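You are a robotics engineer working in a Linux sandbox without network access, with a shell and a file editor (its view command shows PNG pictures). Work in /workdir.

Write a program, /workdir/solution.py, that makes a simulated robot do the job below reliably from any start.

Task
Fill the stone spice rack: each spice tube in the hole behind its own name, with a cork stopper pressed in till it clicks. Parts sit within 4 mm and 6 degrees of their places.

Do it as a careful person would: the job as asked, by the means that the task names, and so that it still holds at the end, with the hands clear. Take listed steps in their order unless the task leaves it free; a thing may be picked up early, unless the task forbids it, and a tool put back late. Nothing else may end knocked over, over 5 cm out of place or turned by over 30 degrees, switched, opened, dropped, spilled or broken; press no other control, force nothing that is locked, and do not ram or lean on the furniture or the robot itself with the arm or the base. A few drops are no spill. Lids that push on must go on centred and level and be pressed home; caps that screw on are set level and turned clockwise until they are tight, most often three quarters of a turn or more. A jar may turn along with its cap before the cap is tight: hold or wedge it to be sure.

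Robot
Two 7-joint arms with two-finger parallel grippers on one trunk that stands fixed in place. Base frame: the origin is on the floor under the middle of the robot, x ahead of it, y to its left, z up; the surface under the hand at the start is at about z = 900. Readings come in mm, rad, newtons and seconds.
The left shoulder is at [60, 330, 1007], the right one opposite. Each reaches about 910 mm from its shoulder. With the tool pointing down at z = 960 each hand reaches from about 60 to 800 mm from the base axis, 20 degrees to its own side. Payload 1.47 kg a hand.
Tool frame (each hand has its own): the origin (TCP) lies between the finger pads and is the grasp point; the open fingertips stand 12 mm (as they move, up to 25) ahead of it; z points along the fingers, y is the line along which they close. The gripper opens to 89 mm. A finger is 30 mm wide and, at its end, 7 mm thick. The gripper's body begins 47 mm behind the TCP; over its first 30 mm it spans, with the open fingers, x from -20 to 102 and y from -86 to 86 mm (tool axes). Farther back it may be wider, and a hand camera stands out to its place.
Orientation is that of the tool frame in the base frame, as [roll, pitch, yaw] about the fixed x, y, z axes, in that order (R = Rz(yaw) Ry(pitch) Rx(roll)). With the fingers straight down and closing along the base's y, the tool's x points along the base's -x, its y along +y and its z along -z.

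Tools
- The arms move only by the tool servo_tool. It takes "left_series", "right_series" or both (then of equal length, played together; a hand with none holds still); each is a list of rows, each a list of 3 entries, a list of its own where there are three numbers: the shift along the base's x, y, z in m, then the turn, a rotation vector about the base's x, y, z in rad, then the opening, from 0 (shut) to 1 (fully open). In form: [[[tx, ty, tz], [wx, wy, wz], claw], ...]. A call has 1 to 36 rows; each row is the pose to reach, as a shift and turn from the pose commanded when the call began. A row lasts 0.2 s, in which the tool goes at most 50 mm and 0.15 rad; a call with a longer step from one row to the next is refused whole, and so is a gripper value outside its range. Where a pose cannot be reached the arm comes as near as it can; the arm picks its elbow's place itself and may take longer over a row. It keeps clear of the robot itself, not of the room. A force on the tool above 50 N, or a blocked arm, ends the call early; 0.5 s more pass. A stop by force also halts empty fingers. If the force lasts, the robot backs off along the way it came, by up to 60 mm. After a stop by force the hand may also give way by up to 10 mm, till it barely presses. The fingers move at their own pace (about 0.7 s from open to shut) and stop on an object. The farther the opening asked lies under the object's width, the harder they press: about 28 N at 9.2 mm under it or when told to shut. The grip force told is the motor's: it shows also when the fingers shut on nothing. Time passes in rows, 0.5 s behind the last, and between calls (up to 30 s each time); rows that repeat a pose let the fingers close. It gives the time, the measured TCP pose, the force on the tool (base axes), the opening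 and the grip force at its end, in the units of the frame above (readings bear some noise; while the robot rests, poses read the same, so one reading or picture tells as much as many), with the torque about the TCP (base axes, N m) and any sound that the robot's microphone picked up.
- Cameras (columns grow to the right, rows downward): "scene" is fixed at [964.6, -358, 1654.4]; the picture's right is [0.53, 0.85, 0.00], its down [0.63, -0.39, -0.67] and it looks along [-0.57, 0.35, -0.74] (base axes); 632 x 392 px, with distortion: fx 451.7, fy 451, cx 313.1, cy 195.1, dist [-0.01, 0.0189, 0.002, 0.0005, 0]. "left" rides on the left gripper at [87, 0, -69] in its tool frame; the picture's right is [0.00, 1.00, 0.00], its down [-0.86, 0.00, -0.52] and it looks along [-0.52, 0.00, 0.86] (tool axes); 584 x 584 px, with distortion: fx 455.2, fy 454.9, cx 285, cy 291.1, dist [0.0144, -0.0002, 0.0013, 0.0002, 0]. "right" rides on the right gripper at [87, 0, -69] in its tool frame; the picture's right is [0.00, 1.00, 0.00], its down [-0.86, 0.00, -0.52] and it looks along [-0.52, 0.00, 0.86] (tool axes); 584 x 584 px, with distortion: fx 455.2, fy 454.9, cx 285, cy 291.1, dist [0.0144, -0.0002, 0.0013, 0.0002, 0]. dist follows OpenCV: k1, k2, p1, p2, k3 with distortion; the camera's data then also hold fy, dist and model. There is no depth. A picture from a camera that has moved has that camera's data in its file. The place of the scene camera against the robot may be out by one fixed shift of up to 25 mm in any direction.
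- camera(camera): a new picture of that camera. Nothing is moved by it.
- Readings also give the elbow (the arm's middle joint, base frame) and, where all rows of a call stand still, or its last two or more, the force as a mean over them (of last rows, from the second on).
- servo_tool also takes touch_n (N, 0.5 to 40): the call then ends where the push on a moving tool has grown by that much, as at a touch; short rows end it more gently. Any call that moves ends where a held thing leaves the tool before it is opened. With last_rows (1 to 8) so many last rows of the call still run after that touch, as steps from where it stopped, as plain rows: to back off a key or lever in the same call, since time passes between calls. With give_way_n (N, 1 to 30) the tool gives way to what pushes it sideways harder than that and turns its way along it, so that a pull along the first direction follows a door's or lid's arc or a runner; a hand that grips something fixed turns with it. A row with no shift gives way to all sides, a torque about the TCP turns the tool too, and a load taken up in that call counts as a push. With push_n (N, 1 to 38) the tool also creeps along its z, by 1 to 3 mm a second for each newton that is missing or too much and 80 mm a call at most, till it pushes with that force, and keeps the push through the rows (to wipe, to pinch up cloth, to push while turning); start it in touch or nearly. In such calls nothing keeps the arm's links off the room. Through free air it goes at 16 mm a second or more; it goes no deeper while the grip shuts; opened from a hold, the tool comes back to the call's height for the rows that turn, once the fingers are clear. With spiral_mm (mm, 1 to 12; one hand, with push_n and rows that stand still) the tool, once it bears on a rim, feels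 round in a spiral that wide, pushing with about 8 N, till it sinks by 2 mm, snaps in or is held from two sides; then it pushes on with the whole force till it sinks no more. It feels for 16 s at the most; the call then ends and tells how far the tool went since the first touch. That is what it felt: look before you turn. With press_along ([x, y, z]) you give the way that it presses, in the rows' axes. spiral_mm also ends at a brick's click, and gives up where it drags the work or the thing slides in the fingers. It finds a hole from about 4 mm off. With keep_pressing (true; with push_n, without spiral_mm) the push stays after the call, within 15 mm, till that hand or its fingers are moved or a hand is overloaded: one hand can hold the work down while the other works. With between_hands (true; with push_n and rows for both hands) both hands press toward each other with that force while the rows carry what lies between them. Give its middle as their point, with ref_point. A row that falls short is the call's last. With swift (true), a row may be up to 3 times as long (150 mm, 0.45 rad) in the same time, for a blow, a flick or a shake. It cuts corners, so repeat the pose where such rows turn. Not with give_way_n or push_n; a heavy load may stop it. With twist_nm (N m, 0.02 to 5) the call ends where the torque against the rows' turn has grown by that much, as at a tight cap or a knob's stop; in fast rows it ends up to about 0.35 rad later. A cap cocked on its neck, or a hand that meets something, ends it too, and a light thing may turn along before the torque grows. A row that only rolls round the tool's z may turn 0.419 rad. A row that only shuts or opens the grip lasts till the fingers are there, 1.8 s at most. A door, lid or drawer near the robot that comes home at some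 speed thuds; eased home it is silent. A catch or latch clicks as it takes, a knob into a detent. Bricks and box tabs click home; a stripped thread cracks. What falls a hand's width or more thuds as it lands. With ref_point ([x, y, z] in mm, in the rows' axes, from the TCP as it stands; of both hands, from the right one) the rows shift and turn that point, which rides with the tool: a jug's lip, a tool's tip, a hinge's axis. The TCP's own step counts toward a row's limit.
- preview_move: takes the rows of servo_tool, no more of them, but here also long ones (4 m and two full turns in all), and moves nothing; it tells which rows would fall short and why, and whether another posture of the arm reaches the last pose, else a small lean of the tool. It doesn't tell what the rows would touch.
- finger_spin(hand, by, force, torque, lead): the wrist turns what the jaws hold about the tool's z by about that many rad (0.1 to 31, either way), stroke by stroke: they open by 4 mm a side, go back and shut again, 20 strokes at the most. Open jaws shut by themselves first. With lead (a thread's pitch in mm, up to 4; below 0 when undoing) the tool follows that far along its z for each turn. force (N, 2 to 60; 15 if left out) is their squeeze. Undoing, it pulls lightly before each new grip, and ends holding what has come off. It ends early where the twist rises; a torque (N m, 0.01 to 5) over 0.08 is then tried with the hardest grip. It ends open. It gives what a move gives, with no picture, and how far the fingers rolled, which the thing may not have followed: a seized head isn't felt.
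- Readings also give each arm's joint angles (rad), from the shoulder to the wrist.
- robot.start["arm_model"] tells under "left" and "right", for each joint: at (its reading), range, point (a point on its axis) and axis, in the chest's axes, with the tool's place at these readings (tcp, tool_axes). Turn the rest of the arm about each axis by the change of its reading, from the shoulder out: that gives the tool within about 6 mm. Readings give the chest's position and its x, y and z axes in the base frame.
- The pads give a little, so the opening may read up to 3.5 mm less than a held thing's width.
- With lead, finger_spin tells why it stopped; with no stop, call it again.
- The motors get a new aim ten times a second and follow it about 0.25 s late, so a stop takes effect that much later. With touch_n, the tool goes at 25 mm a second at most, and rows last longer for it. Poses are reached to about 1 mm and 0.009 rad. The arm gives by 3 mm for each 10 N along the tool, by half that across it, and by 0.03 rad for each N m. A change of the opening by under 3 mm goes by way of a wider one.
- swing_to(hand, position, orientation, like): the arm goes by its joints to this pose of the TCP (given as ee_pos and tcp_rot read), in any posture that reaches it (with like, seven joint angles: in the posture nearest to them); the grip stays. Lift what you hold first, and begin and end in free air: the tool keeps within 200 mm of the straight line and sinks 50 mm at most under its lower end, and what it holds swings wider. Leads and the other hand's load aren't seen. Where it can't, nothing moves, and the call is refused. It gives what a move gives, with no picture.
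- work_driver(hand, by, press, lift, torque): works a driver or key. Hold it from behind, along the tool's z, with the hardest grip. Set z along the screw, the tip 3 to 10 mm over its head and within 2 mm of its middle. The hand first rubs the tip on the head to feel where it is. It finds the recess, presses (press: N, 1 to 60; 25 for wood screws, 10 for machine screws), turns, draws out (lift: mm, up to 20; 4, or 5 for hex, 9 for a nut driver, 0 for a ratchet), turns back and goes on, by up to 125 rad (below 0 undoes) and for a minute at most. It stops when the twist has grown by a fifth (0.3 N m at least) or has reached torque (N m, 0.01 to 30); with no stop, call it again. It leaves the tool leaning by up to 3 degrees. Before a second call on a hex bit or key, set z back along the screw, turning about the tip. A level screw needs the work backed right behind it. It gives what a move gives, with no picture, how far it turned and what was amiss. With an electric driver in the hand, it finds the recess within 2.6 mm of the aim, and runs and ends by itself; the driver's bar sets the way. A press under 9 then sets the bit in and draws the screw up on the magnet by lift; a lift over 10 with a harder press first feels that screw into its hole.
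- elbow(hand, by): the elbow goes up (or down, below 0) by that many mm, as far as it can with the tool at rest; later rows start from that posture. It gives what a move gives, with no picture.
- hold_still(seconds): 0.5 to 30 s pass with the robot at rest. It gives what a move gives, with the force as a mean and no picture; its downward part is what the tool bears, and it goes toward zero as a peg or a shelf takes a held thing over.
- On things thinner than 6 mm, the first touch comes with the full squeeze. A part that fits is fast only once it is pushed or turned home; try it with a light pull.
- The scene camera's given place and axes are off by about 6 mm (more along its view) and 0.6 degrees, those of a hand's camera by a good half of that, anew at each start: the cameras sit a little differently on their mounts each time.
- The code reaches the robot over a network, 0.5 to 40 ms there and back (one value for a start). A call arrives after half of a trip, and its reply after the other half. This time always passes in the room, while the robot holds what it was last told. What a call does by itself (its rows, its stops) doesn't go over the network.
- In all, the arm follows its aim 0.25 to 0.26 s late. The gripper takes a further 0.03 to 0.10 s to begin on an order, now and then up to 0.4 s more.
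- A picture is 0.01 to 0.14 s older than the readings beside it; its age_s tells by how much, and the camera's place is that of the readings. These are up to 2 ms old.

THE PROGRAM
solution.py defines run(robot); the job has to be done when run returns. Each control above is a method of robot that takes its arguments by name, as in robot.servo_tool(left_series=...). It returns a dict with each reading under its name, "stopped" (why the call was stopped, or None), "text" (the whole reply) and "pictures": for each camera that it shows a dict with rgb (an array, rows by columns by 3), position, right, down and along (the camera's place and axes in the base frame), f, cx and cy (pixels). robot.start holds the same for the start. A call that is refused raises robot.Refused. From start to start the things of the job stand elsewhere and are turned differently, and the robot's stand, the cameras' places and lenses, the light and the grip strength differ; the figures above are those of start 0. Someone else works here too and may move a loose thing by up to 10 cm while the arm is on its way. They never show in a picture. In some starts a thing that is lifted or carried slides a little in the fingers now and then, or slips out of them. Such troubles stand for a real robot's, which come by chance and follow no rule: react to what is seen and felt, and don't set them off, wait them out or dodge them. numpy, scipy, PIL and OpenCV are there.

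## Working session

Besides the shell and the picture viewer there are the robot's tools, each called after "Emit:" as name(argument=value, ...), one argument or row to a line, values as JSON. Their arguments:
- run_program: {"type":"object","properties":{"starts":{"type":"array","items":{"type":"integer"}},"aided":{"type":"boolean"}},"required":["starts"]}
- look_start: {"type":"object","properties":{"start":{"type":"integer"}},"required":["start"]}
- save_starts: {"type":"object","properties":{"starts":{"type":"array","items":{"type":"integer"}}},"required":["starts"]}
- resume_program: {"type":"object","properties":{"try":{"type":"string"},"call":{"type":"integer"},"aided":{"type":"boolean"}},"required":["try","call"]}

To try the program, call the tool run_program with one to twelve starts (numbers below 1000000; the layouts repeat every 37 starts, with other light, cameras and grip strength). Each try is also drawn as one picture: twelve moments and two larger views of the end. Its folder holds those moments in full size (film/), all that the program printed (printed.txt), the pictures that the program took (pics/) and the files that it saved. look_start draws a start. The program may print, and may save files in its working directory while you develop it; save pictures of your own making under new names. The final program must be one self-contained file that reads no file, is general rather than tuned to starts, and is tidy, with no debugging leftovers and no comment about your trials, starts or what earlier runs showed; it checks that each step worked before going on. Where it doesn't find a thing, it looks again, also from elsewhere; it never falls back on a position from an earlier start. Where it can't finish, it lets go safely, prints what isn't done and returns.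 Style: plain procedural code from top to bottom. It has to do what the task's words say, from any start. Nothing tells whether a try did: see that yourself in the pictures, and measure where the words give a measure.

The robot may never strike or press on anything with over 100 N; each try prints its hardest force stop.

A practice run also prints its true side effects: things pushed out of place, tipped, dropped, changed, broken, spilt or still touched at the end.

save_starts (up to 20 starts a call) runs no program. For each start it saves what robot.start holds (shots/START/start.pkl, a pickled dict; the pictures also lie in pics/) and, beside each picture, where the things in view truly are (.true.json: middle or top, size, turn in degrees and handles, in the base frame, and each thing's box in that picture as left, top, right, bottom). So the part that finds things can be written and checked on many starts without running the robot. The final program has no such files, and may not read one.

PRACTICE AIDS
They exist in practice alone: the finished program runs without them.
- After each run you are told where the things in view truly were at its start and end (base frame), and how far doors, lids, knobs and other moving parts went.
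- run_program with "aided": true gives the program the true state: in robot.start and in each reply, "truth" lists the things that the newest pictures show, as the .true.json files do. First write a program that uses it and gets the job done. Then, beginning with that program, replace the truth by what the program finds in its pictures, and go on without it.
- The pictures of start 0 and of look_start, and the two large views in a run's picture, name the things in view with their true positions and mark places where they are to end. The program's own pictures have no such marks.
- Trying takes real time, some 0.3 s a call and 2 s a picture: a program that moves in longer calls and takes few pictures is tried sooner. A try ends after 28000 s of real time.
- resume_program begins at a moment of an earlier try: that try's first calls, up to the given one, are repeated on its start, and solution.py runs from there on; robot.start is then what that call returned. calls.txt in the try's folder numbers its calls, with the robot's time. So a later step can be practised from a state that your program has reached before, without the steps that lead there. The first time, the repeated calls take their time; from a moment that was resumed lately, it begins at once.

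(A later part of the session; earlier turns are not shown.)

```bash
cd /workdir; ls -la --time-style=full-iso runs/011_start*/film.png; for s in 8; do echo "=== $s"; grep -v '^  #\|^find_rack\|^spot_\|^  PIC' runs/011_start$s/log.txt | cut -c1-200; done
```

```text
-rw-r--r-- 1 agent agent 1461585 1970-01-01 00:00:00.000000000 +0000 runs/011_start15/film.png
-rw-r--r-- 1 agent agent 1614926 1970-01-01 00:00:00.000000000 +0000 runs/011_start18/film.png
-rw-r--r-- 1 agent agent 1588332 1970-01-01 00:00:00.000000000 +0000 runs/011_start23/film.png
-rw-r--r-- 1 agent agent 1561115 1970-01-01 00:00:00.000000000 +0000 runs/011_start8/film.png
=== 8
TRUTH rack [-0.27  5.81] 0.2
check_rack [-1.73 -6.93 -0.01] 1.0 413
check_rack [ 1.17 -1.92  0.  ] 1.0 361
check_rack [-0.85  1.23 -0.  ] 1.0 272
check_rack [-0.52  0.34  0.  ] 1.0 297
check_rack [ 0.05  1.8  -0.  ] 1.0 406
check_rack [-0.12 -0.77 -0.  ] 1.0 407
mount right [-0.54 -2.97 -0.55] [-0.11  0.12 -0.16] 0.15
TRUTH rack [ 0.11 -0.66] -0.1
check_rack [-0.05  5.72  0.  ] 0.99 411
check_rack [-3.15 -2.17  0.  ] 0.99 408
check_rack [2.1  0.77 0.  ] 1.0 306
check_rack [ 1.87  1.05 -0.  ] 1.0 333
check_rack [ 2.22 -1.91  0.  ] 0.99 393
check_rack [-1.22  1.38  0.  ] 1.0 335
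mount left [ 2.76 -1.48 -1.03] [0.16 0.21 0.31] 0.16
TRUTH rack [ 0.   -0.04] -0.1
TRUTH star anise tube [513.37 130.92 908.  ] [-0.63  0.92] [96.4  43.49 90.06]
TRUTH cardamom tube [569.6  154.16 908.  ] [-0.4   0.16] [ 76.06 103.93  49.16]
TRUTH cinnamon tube [512.78  82.91 908.  ] [-0.22  0.91] [110.49  61.23  35.44]
TRUTH orange peel tube [512.19  34.96 908.  ] [-0.81  0.96] [175.55  81.4   27.16]
TRUTH cloves tube [568.43  58.1  908.  ] [-0.57  0.1 ] [137.93  55.2   30.95]
TRUTH allspice tube [568.99 106.08 908.  ] [-0.01  0.08] [67.91 65.76 87.85]
TRUTH ginger tube [567.91  10.3  908.  ] [-0.09  0.3 ] [159.12 102.32  20.5 ]
pot [ 772.5 -602.5  900. ]
TRUTH cork [ 579.26 -353.67  900.  ] [-0.74  0.33] 
TRUTH cork [ 569.72 -229.37  900.  ] [-0.28 -0.37] 
TRUTH cork [ 557.52 -420.09  900.  ] [-0.48 -0.09] 
TRUTH cork [ 524.84 -357.24  900.  ] [-0.16 -0.24] 
TRUTH cork [ 735.42 -274.47  900.  ] [-0.58  0.53] 
TRUTH cork [ 493.27 -257.61  900.  ] [-0.73  0.39] 
TRUTH cork [ 473.36 -462.13  900.  ] [-0.64 -0.13] 
next_hole [(35.74752112612508, 0), (8.348046970187248, 6)]
plan 6 ginger right 2.1 [43. 78.] None
refit ginger [-0.19 -0.82 -0.  ] 0.98
TRUTH ginger [567.72   9.48 908.  ] [-0.28 -0.52] 
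putting 0.8 [42.91 18.  ]
see_held [-0.32 -0.17  0.08] 0.0 0.68 | [ 0.05 -0.21 -0.79] 8.0 0.68
TRUTH held [-0.22 -0.09  0.19] 1 
check_rack [ 0.05 -0.5   0.  ] 1.0 195
see_held [ 0.3  -0.05  1.17] 0.0 0.55 | [-7.59  0.64 -6.  ] -3.6 0.61
TRUTH held [ 0.5  -0.47 -0.29] 0 
check_rack [0. 0. 0.] 0.0 0
putting 0.8 [42.91 18.  ]
see_held [-0.13 -0.65  0.48] 0.1 0.68 | [ 0.45 -0.64  0.07] 10.0 0.68
TRUTH held [-0.01  0.46 -0.19] 0 
check_rack [-0.07  0.33 -0.  ] 1.0 195
see_held [ 0.23 -0.32  0.85] 0.0 0.6 | [  0.28   0.09 -13.52] -0.0 0.65
TRUTH held [0.76 0.42 0.41] 0 
check_rack [0. 0. 0.] 0.0 0
putting 0.8 [42.91 18.  ]
see_held [-0.23 -0.25  0.56] 0.1 0.68 | [-0.18 -0.26  0.87] -0.0 0.68
TRUTH held [-0.04 -0.21  0.  ] 0 
check_rack [-0.03 -0.27  0.  ] 1.0 192
see_held [ 0.18 -0.07  0.66] 0.0 0.57 | [-5.65  0.29  6.02] -1.9 0.61
TRUTH held [ 0.66 -0.18  0.43] 1 
check_rack [0. 0. 0.] 0.0 0
putting 0.8 [42.91 18.  ]
see_held [0.09 0.14 0.26] 0.1 0.7 | [0.08 0.14 0.25] 0.1 0.7
TRUTH held [ 0.71  0.14 -0.3 ] 0 
check_rack [ 0.13 -0.07  0.  ] 1.0 194
see_held [ 0.39 -0.    0.92] 0.0 0.56 | [-9.06  0.01 -3.01] -6.1 0.62
TRUTH held [ 0.6   0.69 -0.1 ] 0 
check_rack [0. 0. 0.] 0.0 0
putting 0.8 [42.91 18.  ]
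see_held [ 0.35 -0.17  0.02] 0.0 0.67 | [ 0.36 -0.17  0.04] 0.0 0.67
TRUTH held [0.68 0.39 0.39] 0 
check_rack [ 0.18  0.44 -0.  ] 1.0 193
see_held [ 0.28 -0.26  0.38] 0.1 0.58 | [-5.33 -0.25  6.33] -1.8 0.63
TRUTH held [-0.32  0.5  -0.51] 0 
check_rack [0. 0. 0.] 0.0 0
SETBACK the rack could not be made out from close by
TRUTH rack [-0.46  0.01] -0.1
putting 0.2 [42.91  6.  ]
see_held [ 0.19 -0.14  0.08] 0.0 0.62 | [ -3.69  -0.32 -15.44] 0.0 0.65
TRUTH held [ 0.5  -0.12 -0.5 ] 0 
lower 900.1
next_hole [(35.69395515286159, 0), (7.433934803359901, 6)]
plan 6 ginger right 1.7 [43. 38.] None
refit ginger [-0.22 -0.06  0.  ] 0.81
TRUTH ginger [ 480.99 -160.53  900.  ] [-0.01 -0.53] 
putting 0.7 [43.03 18.  ]
see_held [ 0.21  0.04 -0.06] -0.0 0.69 | [ 0.32  0.03 -0.25] 2.0 0.69
TRUTH held [ 0.67  0.16 -0.38] 1 
check_rack [ 0.66 -0.46  0.  ] 1.0 195
see_held [0.19 0.15 0.1 ] 0.0 0.52 | [-7.97  0.29 -2.77] -6.3 0.65
TRUTH held [ 0.13  0.13 -0.42] 0 
SLID
check_rack [0. 0. 0.] 0.0 0
SETBACK the hand can't get to the hole with this grip
TRUTH rack [-0.19 -0.07] -0.1
putting 0.0 [36.71 22.  ]
see_held [-0.21  0.37  0.05] -0.5 0.56 | [8.51 0.31 1.38] 8.0 0.72
TRUTH held [4.51 1.9  1.8 ] 6 BIG
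SLID
lower 899.6
next_hole [(35.71763127592429, 0), (7.4642251592820745, 6)]
plan 6 ginger right 1.7 [43.  6.] None
refit ginger [1.85 0.93 0.  ] 0.92
TRUTH ginger [ 480.89 -159.55  900.  ] [-0.11 -0.55] 
putting 0.8 [43.09 18.  ]
see_held [-0.73  0.12 -0.56] -0.0 0.7 | [-0.81  0.12 -0.98] 0.0 0.7
TRUTH held [ 0.27  0.45 -0.2 ] 2 
check_rack [ 0.32 -0.54  0.  ] 1.0 195
see_held [-0.44  0.18 -0.56] -0.0 0.6 | [ -0.64   0.29 -12.76] -1.4 0.65
TRUTH held [1.08 0.25 0.2 ] 2 
check_rack [0. 0. 0.] 0.0 0
putting 0.8 [43.09 18.  ]
see_held [-0.1  -0.16  2.03] 0.0 0.6 | [-0.89 -0.1  -0.33] -1.5 0.71
TRUTH held [ 0.78 -0.07 -0.4 ] 2 
check_rack [-0.15  0.14 -0.  ] 1.0 192
see_held [-0.5  -0.21 -0.47] -0.0 0.6 | [ -0.69  -0.15 -12.71] -1.5 0.66
TRUTH held [ 0.34 -0.02 -0.42] 2 
check_rack [0. 0. 0.] 0.0 0
putting 0.8 [43.09 18.  ]
see_held [-0.55 -0.02 -0.29] -0.1 0.7 | [-0.71 -0.02 -1.59] 2.0 0.7
TRUTH held [ 0.3   0.24 -0.71] 2 
check_rack [ 0.1  -0.06  0.  ] 1.0 194
see_held [-0.53 -0.1  -0.6 ] -0.0 0.6 | [ -0.75  -0.19 -12.62] -2.9 0.67
TRUTH held [ 0.36 -0.13 -0.29] 1 
SLID
check_rack [0. 0. 0.] 0.0 0
SETBACK the hand can't get to the hole with this grip
TRUTH rack [-0.01 -0.  ] -0.1
putting 0.0 [40.23 22.  ]
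see_held [-0.18  0.02 -0.06] 1.1 0.61 | [-5.09  0.04 -6.06] 1.4 0.66
TRUTH held [-0.13  0.11 12.73] 1 BIG
SLID
lower 894.5
putting 0.0 [41.36 30.  ]
see_held [ 0.32 -0.1  -0.06] 0.1 0.64 | [-1.24 -0.14  4.4 ] 1.9 0.7
TRUTH held [ 1.24  1.1  12.76] 0 BIG
SLID
lower 895.9
putting 0.0 [43.3 14. ]
see_held [ 0.03 -0.01  5.18] -0.0 0.75 | [-0.06  0.01  6.25] -3.9 0.77
TRUTH held [2.7  0.28 6.14] 4 BIG
SLID
lower 899.9
next_hole [(35.72924511927762, 0), (7.4777118879611155, 6)]
plan 6 ginger right 1.4 [49. 14.] None
refit ginger [6.22 1.64 0.  ] 1.0
TRUTH ginger [ 667.57 -198.8   900.  ] [-0.43  0.2 ] 
putting 0.2 [49.1 18. ]
see_held [-0.06  0.   -0.14] -0.0 0.67 | [-0.06  0.01 -0.14] -0.0 0.67
TRUTH held [-0.03  0.06 -0.22] 0 
check_rack [ 0.12 -0.73  0.  ] 1.0 192
see_held [ 0.04 -0.15 -0.43] -0.0 0.5 | [ 4.15  0.05 -4.72] 7.9 0.65
TRUTH held [0.02 0.38 0.22] 0 
SLID
check_rack [-0.06  0.02  0.  ] 0.96 27
TRUTH rack [ 0.06 -0.72] -0.1
lower 932.6
spiral 925.6
lower 911.7
lower 910.7
refit ginger [  0.38   1.38 -23.66] 0.78
TRUTH rack [ 0.33 -0.74] -0.1
refit ginger [  0.05   0.69 -19.79] 0.7
TRUTH rack [ 0.2  -0.43] -0.1
refit ginger [0.05 0.65 1.16] 0.81
next_hole [(15.704134038953471, 0), (3.7978236825701073, 5)]
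plan 5 allspice left 7.6 [  13. -122.] [500. -60. 900.]
refit allspice [-0.34 -0.31  0.  ] 0.95
is_that_tube [ 70.52  93.17 144.28] [67.91 65.76 87.85] [0.37 0.56 1.01 1.87 1.4  0.1 ] 0.09989034223752671
TRUTH allspice [568.64 105.76 908.  ] [-0.36  0.76] 
putting 0.0 [ 13.01 -42.  ]
see_held [-0.15 -0.09  1.07] -0.5 0.69 | [-0.03 -0.1   1.25] -0.4 0.69
TRUTH held [ 0.22 -0.14  0.21] 0 
lower 900.1
next_hole [(15.704134038953471, 0), (3.7978236825701073, 5)]
plan 5 allspice right 1.7 [37. 30.] None
refit allspice [-0.03 -0.06 -0.  ] 0.8
TRUTH allspice [498.78 -60.93 900.  ] [-0.22  0.07] 
putting 0.4 [37.07 10.  ]
see_held [-0.19 -0.04 -1.21] -0.0 0.75 | [-0.19 -0.04 -1.2 ] -0.0 0.75
TRUTH held [-0.21  0.4  -1.4 ] 0 
check_rack [-0.08  0.09 -0.  ] 1.0 203
see_held [-0.32 -0.14 -0.8 ] 0.0 0.66 | [-0.37 -0.14 -1.01] -0.0 0.66
TRUTH held [ 0.39  0.23 -1.18] 0 
check_rack [-0.24 -0.04 -0.  ] 1.0 35
TRUTH rack [-0.11 -0.38] -0.1
lower 920.7
lower 909.2
refit allspice [ 1.41  0.62 -1.01] 0.83
next_hole [(8.929780560658362, 0), (1.6458637294587872, 4)]
plan 4 orange peel right 0.3 [31. 66.] None
refit orange peel [-0.61 -0.66 -0.  ] 0.98
TRUTH orange peel [511.58  34.3  908.  ] [-0.42  0.3 ] 
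putting 0.1 [30.83  6.  ]
see_held [ 0.37 -0.13  0.36] 0.0 0.75 | [ 0.37 -0.13  0.35] 0.0 0.75
TRUTH held [ 0.57  0.12 -0.1 ] 0 
check_rack [0.21 0.01 0.  ] 1.0 202
see_held [ 0.42 -0.19  0.05] 0.2 0.75 | [ 0.43 -0.2   0.07] 0.2 0.75
TRUTH held [0.92 0.14 0.09] 0 
check_rack [-0.18  0.03  0.  ] 1.0 77
TRUTH rack [-0.09 -0.34] -0.0
lower 908.1
refit orange peel [ 0.21 -0.57 -1.52] 0.85
next_hole [(3.5803173265634367, 0), (0.6814709845457725, 3)]
plan 3 cardamom right 0.0 [25. 42.] None
refit cardamom [-0.08 -0.97 -0.  ] 0.93
TRUTH cardamom [569.52 153.19 908.  ] [-0.48  0.19] 
putting 0.0 [24.98 10.  ]
see_held [ 0.44 -0.19  0.08] -0.2 0.77 | [ 0.43 -0.21  0.08] -0.2 0.77
TRUTH held [ 0.09  0.81 -0.21] 1 
check_rack [ 0.14 -0.25  0.  ] 1.0 209
see_held [0.49 0.14 0.03] -0.0 0.74 | [0.5  0.14 0.04] -0.0 0.74
TRUTH held [ 0.09 -0.16 -0.11] 0 
check_rack [-0.    0.05 -0.  ] 1.0 113
TRUTH rack [ 0.05 -0.55] -0.0
lower 908.0
refit cardamom [0.9  0.97 1.19] 0.86
next_hole [(1.6315498413338612, 0), (0.3107956609321461, 2)]
plan 2 star anise right 0.4 [25. 90.] None
refit star anise [-0.39 -0.72  0.  ] 0.94
TRUTH star anise [512.98 130.2  908.  ] [-0.02  0.2 ] 
putting 0.0 [24.69 10.  ]
see_held [-0.09 -0.02  0.02] -0.1 0.76 | [-0.08 -0.02  0.02] -0.1 0.76
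TRUTH held [ 0.01  0.26 -0.1 ] 1 
check_rack [-0.16  0.1   0.  ] 1.0 212
see_held [-0.04  0.38 -0.01] -0.1 0.75 | [-0.06  0.4  -0.05] -0.1 0.75
TRUTH held [ 0.21 -0.14  0.4 ] 1 
check_rack [ 0.05 -0.1  -0.  ] 1.0 103
TRUTH rack [-0.05 -0.55] -0.0
lower 907.9
refit star anise [ 1.33 -0.65 -1.46] 0.94
next_hole [(0.5588196456152732, 0), (0.168639337132712, 1)]
plan 1 cloves right 0.3 [25.  2.] None
refit cloves [-0.53 -0.64 -0.  ] 0.88
TRUTH cloves [567.9   57.47 908.  ] [-0.1   0.47] 
putting 0.0 [25.33 10.  ]
see_held [0.45 0.25 0.25] -0.1 0.74 | [0.42 0.31 0.19] -0.1 0.74
TRUTH held [0.16 0.44 0.29] 1 
check_rack [ 0.38 -0.02 -0.  ] 0.99 193
see_held [0.02 0.27 0.61] 0.0 0.74 | [0.14 0.27 0.91] 0.1 0.74
TRUTH held [0.37 0.25 0.51] 0 
check_rack [-0.24 -0.01 -0.  ] 1.0 104
TRUTH rack [ 0.08 -0.59] -0.0
lower 934.9
spiral 907.7
refit cloves [-0.81  1.   -0.46] 0.89
next_hole [(0.09182749879528306, 0), (0.09182749879528306, 0)]
plan 0 cinnamon right 0.1 [25. 42.] None
refit cinnamon [-0.17 -0.92 -0.  ] 0.9
TRUTH cinnamon [512.61  81.99 908.  ] [-0.39 -0.01] 
putting 0.1 [25.1 10. ]
see_held [-0.11  0.13  0.19] 0.0 0.78 | [-0.12  0.13  0.19] 0.0 0.78
TRUTH held [-0.05 -0.21 -0.3 ] 0 
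check_rack [ 0.19  0.04 -0.  ] 1.0 198
see_held [-0.27  0.24  0.09] 0.0 0.77 | [-0.28  0.25  0.07] 0.0 0.77
TRUTH held [0.47 0.15 0.2 ] 0 
check_rack [-0.32 -0.15 -0.  ] 1.0 105
TRUTH rack [-0.04 -0.7 ] -0.0
lower 916.7
lower 908.0
refit cinnamon [-0.79 -1.24 -0.64] 0.95
next_hole [(5.558960403411638, 0), (2.617098555407351, 6)]
plan 6 None right 1.6 [49.  6.] None
refit None [ 0.01 -0.   -0.  ] 0.85
TRUTH cork [ 736.04 -274.71  900.  ] [0.04 0.29] 
refit None [-0.19 -0.24 -0.  ] 0.95
TRUTH cork [ 735.85 -274.95  900.  ] [-0.15  0.05] 
putting 0.4 [49.28 14.  ]
see_held [ 0.11  0.   -0.84] -0.1 0.77 | [ 0.12  0.   -0.96] -0.1 0.77
TRUTH held [ 0.48 -0.16  0.27] 1 
check_rack [ 0.37  0.43 -0.  ] 1.0 98
see_held [ 0.23 -0.07 -0.87] -0.1 0.75 | [ 0.23 -0.08 -0.86] -0.1 0.75
TRUTH held [ 0.34 -0.38  0.32] 0 
check_rack [-0.09  0.   -0.  ] 1.0 10
TRUTH rack [ 0.23 -0.28] -0.1
lower 1005.3
lower 1005.1
refit None [ 1.14  0.53 -1.03] 0.82
next_hole [(2.1890035121898457, 0), (1.07750164277431, 5)]
plan 5 None right 0.7 [43. 10.] None
refit None [ 0. -0. -0.] 0.93
TRUTH cork [ 569.96 -229.42  900.  ] [-0.04 -0.42] 
refit None [ 0.26 -0.05 -0.  ] 0.95
TRUTH cork [ 570.22 -229.48  900.  ] [ 0.22 -0.48] 
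SETBACK a part slipped out of the fingers
TRUTH rack [ 0.3  -0.45] -0.1
next_hole [(2.180997942976451, 0), (1.0761732086111389, 5)]
plan 5 None right 0.8 [ 37. -10.] None
refit None [-0.    0.01 -0.  ] 0.98
TRUTH cork [ 557.51 -420.32  900.  ] [-0.49 -0.32] 
refit None [-0.02 -0.03 -0.  ] 0.96
TRUTH cork [ 557.5  -420.35  900.  ] [-0.5  -0.35] 
putting 0.6 [36.78 14.  ]
see_held [-0.22 -0.14 -1.63] 3.0 0.78 | [-0.12 -0.15 -1.44] 2.1 0.77
TRUTH held [0.14 0.61 0.42] 1 
check_rack [-0.02  0.06 -0.  ] 1.0 139
see_held [-0.59  0.18 -1.56] 3.1 0.75 | [-0.47  0.19 -1.3 ] 2.2 0.75
TRUTH held [0.38 0.09 0.35] 0 
SLID
check_rack [-0.32 -0.5  -0.  ] 0.98 44
TRUTH rack [-0.04 -0.89] -0.1
lower 1003.4
lower 1003.5
refit None [ 1.12  1.01 -2.3 ] 0.92
next_hole [(0.8127516507345216, 0), (0.38725097691693094, 4)]
plan 4 None right 0.2 [31. -2.] None
refit None [-0.  0. -0.] 0.82
TRUTH cork [ 579.34 -353.84  900.  ] [-0.66  0.16] 
refit None [ 0.01 -0.34 -0.  ] 0.79
TRUTH cork [ 579.35 -354.18  900.  ] [-0.65 -0.18] 
SETBACK the fingers did not close on the part
TRUTH rack [ 0.33 -0.8 ] -0.0
next_hole [(0.8112831723159581, 0), (0.39439513230980167, 4)]
plan 4 None right 0.2 [31. 10.] None
refit None [-0. -0. -0.] 0.87
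TRUTH cork [ 653.82 -216.4   900.  ] [-0.18  0.6 ] 
refit None [ 0.21 -0.58 -0.  ] 0.81
TRUTH cork [ 654.03 -216.98  900.  ] [0.03 0.02] 
putting 0.2 [30.83 14.  ]
see_held [-0.59  0.13 -0.74] 0.2 0.74 | [-0.59  0.13 -0.73] 0.2 0.74
TRUTH held [-0.37 -0.53  0.19] 0 
check_rack [-0.19  0.32 -0.  ] 1.0 158
see_held [-0.97  0.03 -0.78] -0.3 0.7 | [-1.03  0.02 -0.99] -0.2 0.7
TRUTH held [-0.33 -0.36  0.42] 0 
check_rack [-0.22 -0.13 -0.  ] 0.99 93
TRUTH rack [-0.08 -0.61] -0.1
lower 1005.2
lower 1005.0
refit None [ 0.65 -0.46 -2.51] 0.81
next_hole [(0.3831237221490352, 0), (0.15951340529740307, 3)]
plan 3 None right 0.1 [31. -2.] None
refit None [-0.   -0.03 -0.  ] 0.95
TRUTH cork [ 524.81 -357.45  900.  ] [-0.19 -0.45] 
refit None [ 0.16 -0.32 -0.  ] 0.76
TRUTH cork [ 524.97 -357.78  900.  ] [-0.03 -0.78] 
SETBACK the right hand was held up on its way
```

View /workdir/runs/011_start8/film.png

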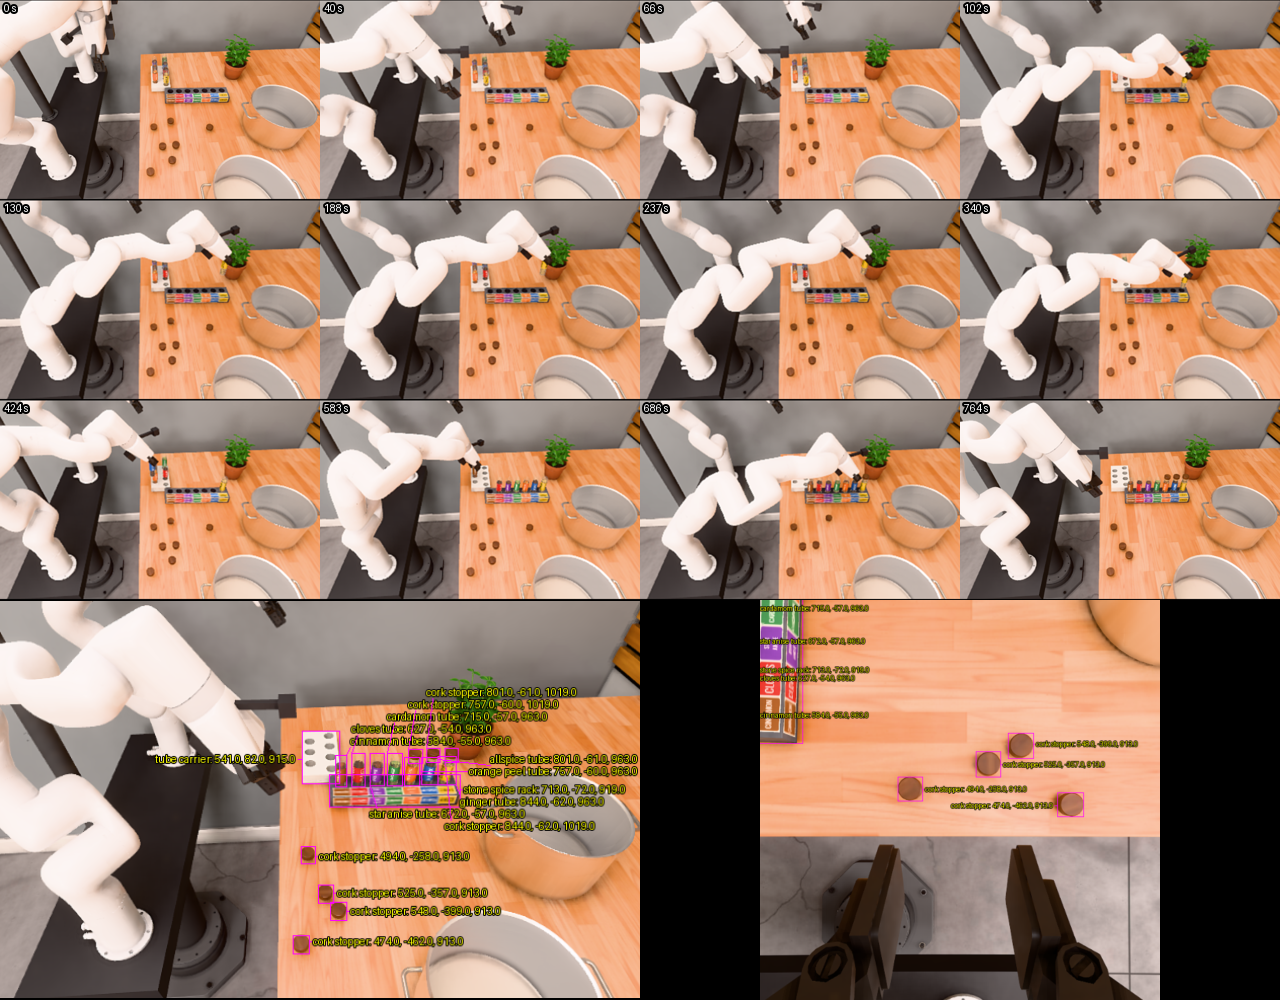

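```bash
cd /workdir && grep -n -B9 -A2 'SETBACK a part slipped\|SETBACK the fingers\|SETBACK the right' runs/011_start8/log.txt | grep -v 'spot_' | cut -c1-260
```

```text
709-refit None [ 0. -0. -0.] 0.93
710-TRUTH cork [ 569.96 -229.42  900.  ] [-0.04 -0.42] 
711-  #373 t646.0 servo r {'touch_n': 4} [ 558.8 -232.7  986.9] [ 9.9 43.1] F [0.5, -0.3, 1.0] g 42.4 el [  40 -296 1299] q [-0.3 -0.2  0.5  2.6  0.5  0.1 -0.4] 
712-  PIC 88 right cpu 58
713-refit None [ 0.26 -0.05 -0.  ] 0.95
714-TRUTH cork [ 570.22 -229.48  900.  ] [ 0.22 -0.48] 
715-  #375 t649.3 servo r {'touch_n': 4} [ 560.7 -230.6  931.1] [ 9.8 42.7] F [-1.1, -0.3, -0.4] g 42.4 el [  92 -310 1302] q [-0.  -0.1  0.4  2.6  0.7 -0.2 -0.5] 
716-  #376 t650.2 servo r  [ 560.7 -230.8  931. ] [ 9.8 42.7] F [-0.1, -0.6, 0.3] g 29.3 el [  92 -310 1302] q [-0.  -0.1  0.4  2.6  0.7 -0.2 -0.5] 
717-  #377 t653.2 servo r  [ 560.7 -231.  1090.3] [ 9.8 42.7] F [0.7, -0.9, -0.7] g 0.0 el [  -5 -273 1292] q [-0.4 -0.4  0.6  2.4  0.5  0.4 -0.3] ['heard: thud', 'stopped in row 7 (right hand): the held thing left the tool; the commanded pose is now the measu
718:SETBACK a part slipped out of the fingers
719-  #378 t653.9 servo r  [ 560.7 -229.  1091.6] [ 9.9 42.8] F [-0.7, 1.1, -0.3] g 0.0 el [  -5 -273 1292] q [-0.4 -0.4  0.6  2.4  0.5  0.4 -0.3] ['stopped in row 1 (right hand): the held thing left the tool; the commanded pose is now the measured one']
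720-  #379 t656.0 servo r  [ 679.8  -87.4 1241. ] [21.4 30.7] F [-0.5, -0.4, -0.5] g 0.0 el [ 234 -312 1247] q [-0.1  0.5  0.8  0.9 -0.5  1.3  0.2] 
--
778-refit None [-0.  0. -0.] 0.82
779-TRUTH cork [ 579.34 -353.84  900.  ] [-0.66  0.16] 
780-  #406 t700.0 servo r {'touch_n': 4} [ 569.4 -353.3  989. ] [-2.2 31.1] F [0.8, 0.7, 0.4] g 41.7 el [  62 -278 1301] q [-0.8 -0.2  0.7  2.4  0.4  0.4 -0.3] 
781-  PIC 96 right cpu 63
782-refit None [ 0.01 -0.34 -0.  ] 0.79
783-TRUTH cork [ 579.35 -354.18  900.  ] [-0.65 -0.18] 
784-  #408 t703.4 servo r {'touch_n': 4} [ 574.  -353.9  933.2] [-2.2 31.1] F [-0.4, -0.4, 0.1] g 41.7 el [  94 -311 1301] q [-0.8 -0.1  0.8  2.5  0.2  0.2 -0.2] 
785-  #409 t704.5 servo r  [ 573.9 -354.3  933.1] [-2.2 30.7] F [-0.6, -0.9, 0.2] g 0.1 el [  94 -311 1301] q [-0.8 -0.1  0.8  2.4  0.3  0.2 -0.2] 
786-  #410 t705.6 servo r  [ 573.9 -354.4  933.1] [-2.2 30.7] F [-0.8, -1.0, 0.3] g 41.1 el [  94 -311 1301] q [-0.8 -0.1  0.8  2.4  0.3  0.2 -0.2] 
787:SETBACK the fingers did not close on the part
788-  #411 t708.3 servo r  [ 574.1 -354.7 1089.8] [-2.2 30.7] F [0.3, -0.4, 0.5] g 41.1 el [  41 -265 1297] q [-0.8 -0.3  0.7  2.2  0.4  0.7 -0.3] 
789-  #412 t710.8 servo r  [ 676.7  -86.9 1240.6] [21.2 31.1] F [-0.7, -0.6, 1.1] g 41.1 el [ 231 -322 1251] q [-0.2  0.5  1.   1.  -0.5  1.3  0.2] 
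--
846-refit None [-0.   -0.03 -0.  ] 0.95
847-TRUTH cork [ 524.81 -357.45  900.  ] [-0.19 -0.45] 
848-  #439 t753.5 servo r {'touch_n': 4} [ 516.8 -357.1  986.9] [-1.7 30.7] F [-0.1, 0.0, -0.4] g 41.9 el [  13 -253 1290] q [-0.7 -0.4  0.6  2.5  0.6  0.5 -0.4] 
849-  PIC 104 right cpu 69
850-refit None [ 0.16 -0.32 -0.  ] 0.76
851-TRUTH cork [ 524.97 -357.78  900.  ] [-0.03 -0.78] 
852-  #441 t756.8 servo r {'touch_n': 4} [ 517.2 -357.6  939.2] [-2.1 31. ] F [-0.5, 0.1, -0.1] g 41.9 el [  36 -274 1301] q [-0.6 -0.3  0.6  2.6  0.6  0.3 -0.5] ["stopped in row 12 (right hand): the force on the tool changed by as much as was asked; the comma
853-  #442 t757.9 servo r {'touch_n': 4} [ 518.  -357.7  939.1] [-2.1 31.4] F [0.7, -0.6, 0.7] g 41.9 el [  38 -271 1296] q [-0.6 -0.3  0.6  2.6  0.6  0.3 -0.5] ["stopped in row 3 (right hand): the force on the tool changed by as much as was asked; the command
854-  #443 t759.0 servo r {'touch_n': 4} [ 518.2 -358.1  939.1] [-2.3 31.3] F [0.1, 0.4, -0.5] g 41.9 el [  40 -274 1300] q [-0.6 -0.3  0.6  2.6  0.6  0.3 -0.5] ["stopped in row 3 (right hand): the force on the tool changed by as much as was asked; the command
855:SETBACK the right hand was held up on its way
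856-  #444 t760.5 servo l  [ 440.4  313.9 1217. ] [-0.1 30.9] F [0.6, -0.9, -0.9] g 33.0 el [ -78  320 1269] q [-0.  -0.7  0.1  2.1  0.   1.2  0. ] 
857-  #445 t762.4 servo r  [ 518.7 -358.7 1090.7] [-2.3 31.3] F [0.2, -0.5, 0.1] g 41.9 el [  -8 -240 1281] q [-0.7 -0.5  0.5  2.3  0.5  0.8 -0.4] 
```

```bash
cd /workdir && for s in 23; do echo "=== $s"; grep -v '^  #\|^find_rack\|^spot_\|^  PIC' runs/011_start$s/log.txt | cut -c1-200 | tail -n +17; done
```

```text
=== 23
TRUTH rack [-0.16 -0.26] 0.4
TRUTH cardamom tube [670.36 351.7  908.  ] [0.36 0.7 ] [20.86 70.88 34.  ]
TRUTH orange peel tube [598.02 240.33 908.  ] [0.02 0.33] [164.41  85.41  17.75]
TRUTH cinnamon tube [604.72 287.84 908.  ] [-0.28 -0.16] [102.12  55.17  23.65]
TRUTH star anise tube [611.05 335.49 908.  ] [-0.95  0.49] [73.57 26.84 87.72]
TRUTH allspice tube [663.42 303.99 908.  ] [-0.58 -0.01] [27.56 50.4  87.23]
TRUTH ginger tube [650.77 208.82 908.  ] [-0.23  0.82] [125.58  91.62  12.24]
TRUTH cloves tube [656.84 256.39 908.  ] [-0.16  0.39] [127.92  35.76  23.29]
pot [ 820.  -502.5  900. ]
TRUTH cork [ 619.35 -305.15  900.  ] [-0.65  0.85] 
TRUTH cork [ 628.23 -248.63  900.  ] [-0.77  1.37] 
TRUTH cork [ 564.15 -308.01  900.  ] [-0.85  0.99] 
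TRUTH cork [ 575.41 -186.78  900.  ] [-1.59  1.22] 
TRUTH cork [ 638.02 -198.1   900.  ] [-0.98  0.9 ] 
TRUTH cork [ 762.08 -187.15  900.  ] [-0.92  0.85] 
TRUTH cork [ 564.   -401.14  900.  ] [-1.    0.86] 
next_hole [(28.74501906108795, 0), (77.91062646752835, 6)]
plan 0 cinnamon left 6.7 [ 13. -66.] [580.  80. 900.]
refit cinnamon [ 0.27 -0.15  0.  ] 0.94
is_that_tube [92.94 45.4  15.53] [102.12  55.17  23.65] [1.11 0.16 0.01 1.09 1.67 0.2  0.1 ] 0.014143458223556657
TRUTH cinnamon [604.99 287.69 908.  ] [-0.01 -0.31] 
putting 0.0 [ 13.12 -26.  ]
see_held [-0.38 -0.39  0.06] -0.4 0.35 | [ -0.09  -0.05 -10.97] 0.2 0.76
TRUTH held [ -0.42  -0.03 -11.19] 1 BIG
SLID
lower 900.4
next_hole [(28.74501906108795, 0), (77.91062646752835, 6)]
plan 0 cinnamon left 0.3 [ 37. -26.] None
refit cinnamon [ 0.05  0.6  -0.  ] 0.88
is_that_tube None [102.12  55.17  23.65] [] []
TRUTH cinnamon [581.49  78.97 900.  ] [-0.51 -0.03] 
putting 0.0 [ 36.9 -18. ]
see_held [0.03 0.54 0.32] 0.4 0.75 | [0.03 0.55 0.31] 0.4 0.75
TRUTH held [-0.08 -0.59  0.21] 1 
check_rack [ 0.15 -0.17  0.  ] 0.99 364
see_held [-2.15  0.14 -1.83] -2.8 0.72 | [-2.56  0.06 -6.04] 8.0 0.76
TRUTH held [-0.7  -0.05 -2.39] 3 BIG
SLID
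check_rack [-0.    0.08 -0.  ] 1.0 47
TRUTH rack [-0.01 -0.35] 0.5
lower 935.0
spiral 908.9
refit cinnamon [0.28 0.85 1.18] 0.85
next_hole [(28.491228429552663, 1), (57.94641187747392, 6)]
plan 1 cloves left 7.5 [ 25. -94.] [580.  80. 900.]
refit cloves [ 0.52 -0.5  -0.  ] 0.95
is_that_tube [136.95  58.62  41.  ] [127.92  35.76  23.29] [1.2  0.29 0.71 1.42 0.42 0.07] 0.07099898520566746
TRUTH cloves [657.36 255.89 908.  ] [ 0.36 -0.11] 
putting 0.0 [ 25.21 -26.  ]
see_held [0.08 0.01 0.65] 0.0 0.77 | [0.14 0.01 0.8 ] 0.1 0.77
TRUTH held [-0.55 -0.01  0.51] 0 
lower 899.8
next_hole [(28.491228429552663, 1), (57.94641187747392, 6)]
plan 1 cloves right 3.2 [49. 38.] None
refit cloves [-1.12 -0.07 -0.  ] 1.0
TRUTH cloves [580.1   79.48 900.  ] [-0.9   0.48] 
putting 1.0 [48.99 50.  ]
see_held [ 0.43 -0.62  0.01] -0.0 0.67 | [ 0.56 -0.61  0.07] 2.0 0.66
TRUTH held [0.16 0.69 0.48] 0 
check_rack [ 0.11  0.52 -0.  ] 0.99 192
see_held [ 0.39 -0.7   0.04] -0.0 0.5 | [ 4.07 -0.69  3.52] 0.0 0.58
TRUTH held [ 0.78 -0.14  0.02] 0 
SLID
check_rack [-0.28 -0.08 -0.  ] 0.98 40
TRUTH rack [-0.17  0.1 ] 0.4
lower 938.4
spiral 911.1
lower 911.1
lower 911.2
refit cloves [ 2.45 -0.18 -8.12] 0.56
TRUTH rack [-0.12  0.12] 0.4
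refit cloves [ 3.11  3.14 -4.21] 0.65
TRUTH rack [0.04 0.21] 0.4
refit cloves [-1.81 -0.35  1.32] 0.69
next_hole [(22.28669929815224, 2), (37.94052719952634, 6)]
plan 2 star anise left 5.2 [25.  2.] [580.  80. 900.]
refit star anise [ 0.53 -0.47 -0.  ] 0.9
is_that_tube [47.98 17.61 49.89] [73.57 26.84 87.72] [0.93 1.63 0.07 0.48 1.73] 0.0681679913801376
TRUTH star anise [611.58 335.02 908.  ] [-0.42  0.02] 
putting 0.0 [ 25.1 -26. ]
see_held [-0.08 -0.1   0.33] 0.0 0.75 | [-0.08 -0.1   0.33] 0.0 0.75
TRUTH held [-0.1   0.51  0.32] 0 
lower 900.0
next_hole [(22.28669929815224, 2), (37.94052719952634, 6)]
plan 2 star anise right 2.2 [43. 38.] None
refit star anise [-0.02  0.4  -0.  ] 0.94
TRUTH star anise [580.97  80.41 900.  ] [-0.03  0.41] 
putting 0.3 [43.09 50.  ]
see_held [-0.01 -0.93 -0.16] -0.0 0.72 | [ 0.08 -0.95 -0.62] 2.0 0.73
TRUTH held [ 0.29 -0.01  0.42] 0 
check_rack [-0.36 -0.03 -0.  ] 1.0 213
see_held [ 0.28 -0.84  0.53] 0.0 0.56 | [-5.36 -0.81  3.52] -4.3 0.69
TRUTH held [0.58 0.77 1.  ] 0 
SLID
check_rack [-0.04 -0.08  0.  ] 1.0 49
TRUTH rack [-0.36  0.11] 0.4
lower 912.0
lower 911.9
lower 911.8
refit star anise [-0.84 -0.04  1.19] 0.89
next_hole [(17.115788444333567, 3), (17.839571728756944, 6)]
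plan 3 cardamom left 5.4 [19. 78.] [580.  80. 900.]
refit cardamom [-0.07 -0.62 -0.  ] 0.95
is_that_tube [26.83 51.38 14.57] [20.86 70.88 34.  ] [0.16 0.98 0.78 0.75] 0.15557561765877825
TRUTH cardamom [670.29 351.08 908.  ] [-0.71  0.08] 
putting 0.0 [ 19.02 -26.  ]
see_held [-0.01  0.14  0.74] 0.0 0.73 | [0.   0.14 0.75] 0.0 0.73
TRUTH held [-0.6   0.51  0.51] 1 
lower 900.0
next_hole [(17.115788444333567, 3), (17.839571728756944, 6)]
plan 3 cardamom right 1.5 [37. 38.] None
refit cardamom [-1.27  0.34 -0.  ] 0.78
TRUTH cardamom [579.65  80.65 900.  ] [-0.35  0.65] 
putting 0.3 [36.67 54.  ]
see_held [ 0.2  -0.57  0.17] 0.2 0.71 | [ 0.2  -0.59  0.19] 0.2 0.71
TRUTH held [ 0.8   0.53 -0.02] 0 
check_rack [0.11 0.18 0.  ] 1.0 220
see_held [ 0.29 -0.57  0.27] 0.3 0.58 | [-4.19 -0.64  5.26] 1.9 0.61
TRUTH held [ 0.03  0.55 -0.1 ] 0 
check_rack [-0.17 -0.07  0.  ] 1.0 91
TRUTH rack [-0.42  0.22] 0.4
lower 923.6
lower 908.1
refit cardamom [ 0.09 -0.15  0.53] 0.93
next_hole [(12.589768580118289, 4), (11.025274618959498, 6)]
plan 6 ginger right 1.5 [43. 70.] None
refit ginger [-0.7  -0.18 -0.  ] 1.0
TRUTH ginger [650.07 208.64 908.  ] [-0.93  0.64] 
putting 0.0 [43.09 18.  ]
see_held [-0.14 -0.69  2.49] 0.0 0.55 | [  0.86  -0.74 -12.16] 2.0 0.72
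TRUTH held [ -0.03   0.08 -11.51] 3 BIG
SLID
check_rack [ 0.07  0.09 -0.  ] 1.0 286
see_held [-0.46 -0.41 -0.1 ] -0.0 0.6 | [-0.46 -0.42 -0.11] -0.0 0.6
TRUTH held [-0.24  0.05  0.18] 1 
check_rack [-0.32 -0.38 -0.  ] 1.0 124
TRUTH rack [-0.67 -0.08] 0.4
lower 907.6
refit ginger [-0.99  0.15 11.62] 0.81
TRUTH rack [-0.2  0.5] 0.4
refit ginger [-1.53  0.2  13.39] 0.77
TRUTH rack [-0.14  0.55] 0.4
refit ginger [-1.26 -0.37 11.38] 0.79
SETBACK a part does not sit where it was put
TRUTH rack [-0.38  0.02] 0.4
next_hole [(12.593299814342748, 4), (11.043392166074128, 6)]
TRUTH orange peel tube [597.45 240.23 908.  ] [-0.55  0.23] [139.31  68.34  17.11]
TRUTH allspice tube [662.82 303.69 908.  ] [-1.18  0.69] [ 55.77  82.09 132.  ]
TRUTH ginger tube [438.28 197.33 908.  ] [-245.72  316.33] [27.13 22.33 21.  ]
next_hole [(12.593299814342748, 4), (11.043392166074128, 6)]
plan 6 ginger left 0.7 [ 31. -38.] None
refit ginger [0. 0. 0.] 0.0
SETBACK a part is no longer where it was
TRUTH rack [-0.17 -0.07] 0.4
next_hole [(12.592918730193542, 4), (11.048903203149552, 6)]
SETBACK not all tubes are to be seen
TRUTH rack [-0.31  0.01] 0.4
next_hole [(12.59247061062167, 4), (11.041439112475697, 6)]
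SETBACK not all tubes are to be seen
TRUTH rack [-0.13 -0.09] 0.4
next_hole [(12.589646443791425, 4), (11.030455829391066, 6)]
SETBACK not all tubes are to be seen
TRUTH rack [-0.37 -0.14] 0.5
next_hole [(12.595935044809838, 4), (11.055092330491197, 6)]
SETBACK not all tubes are to be seen
```

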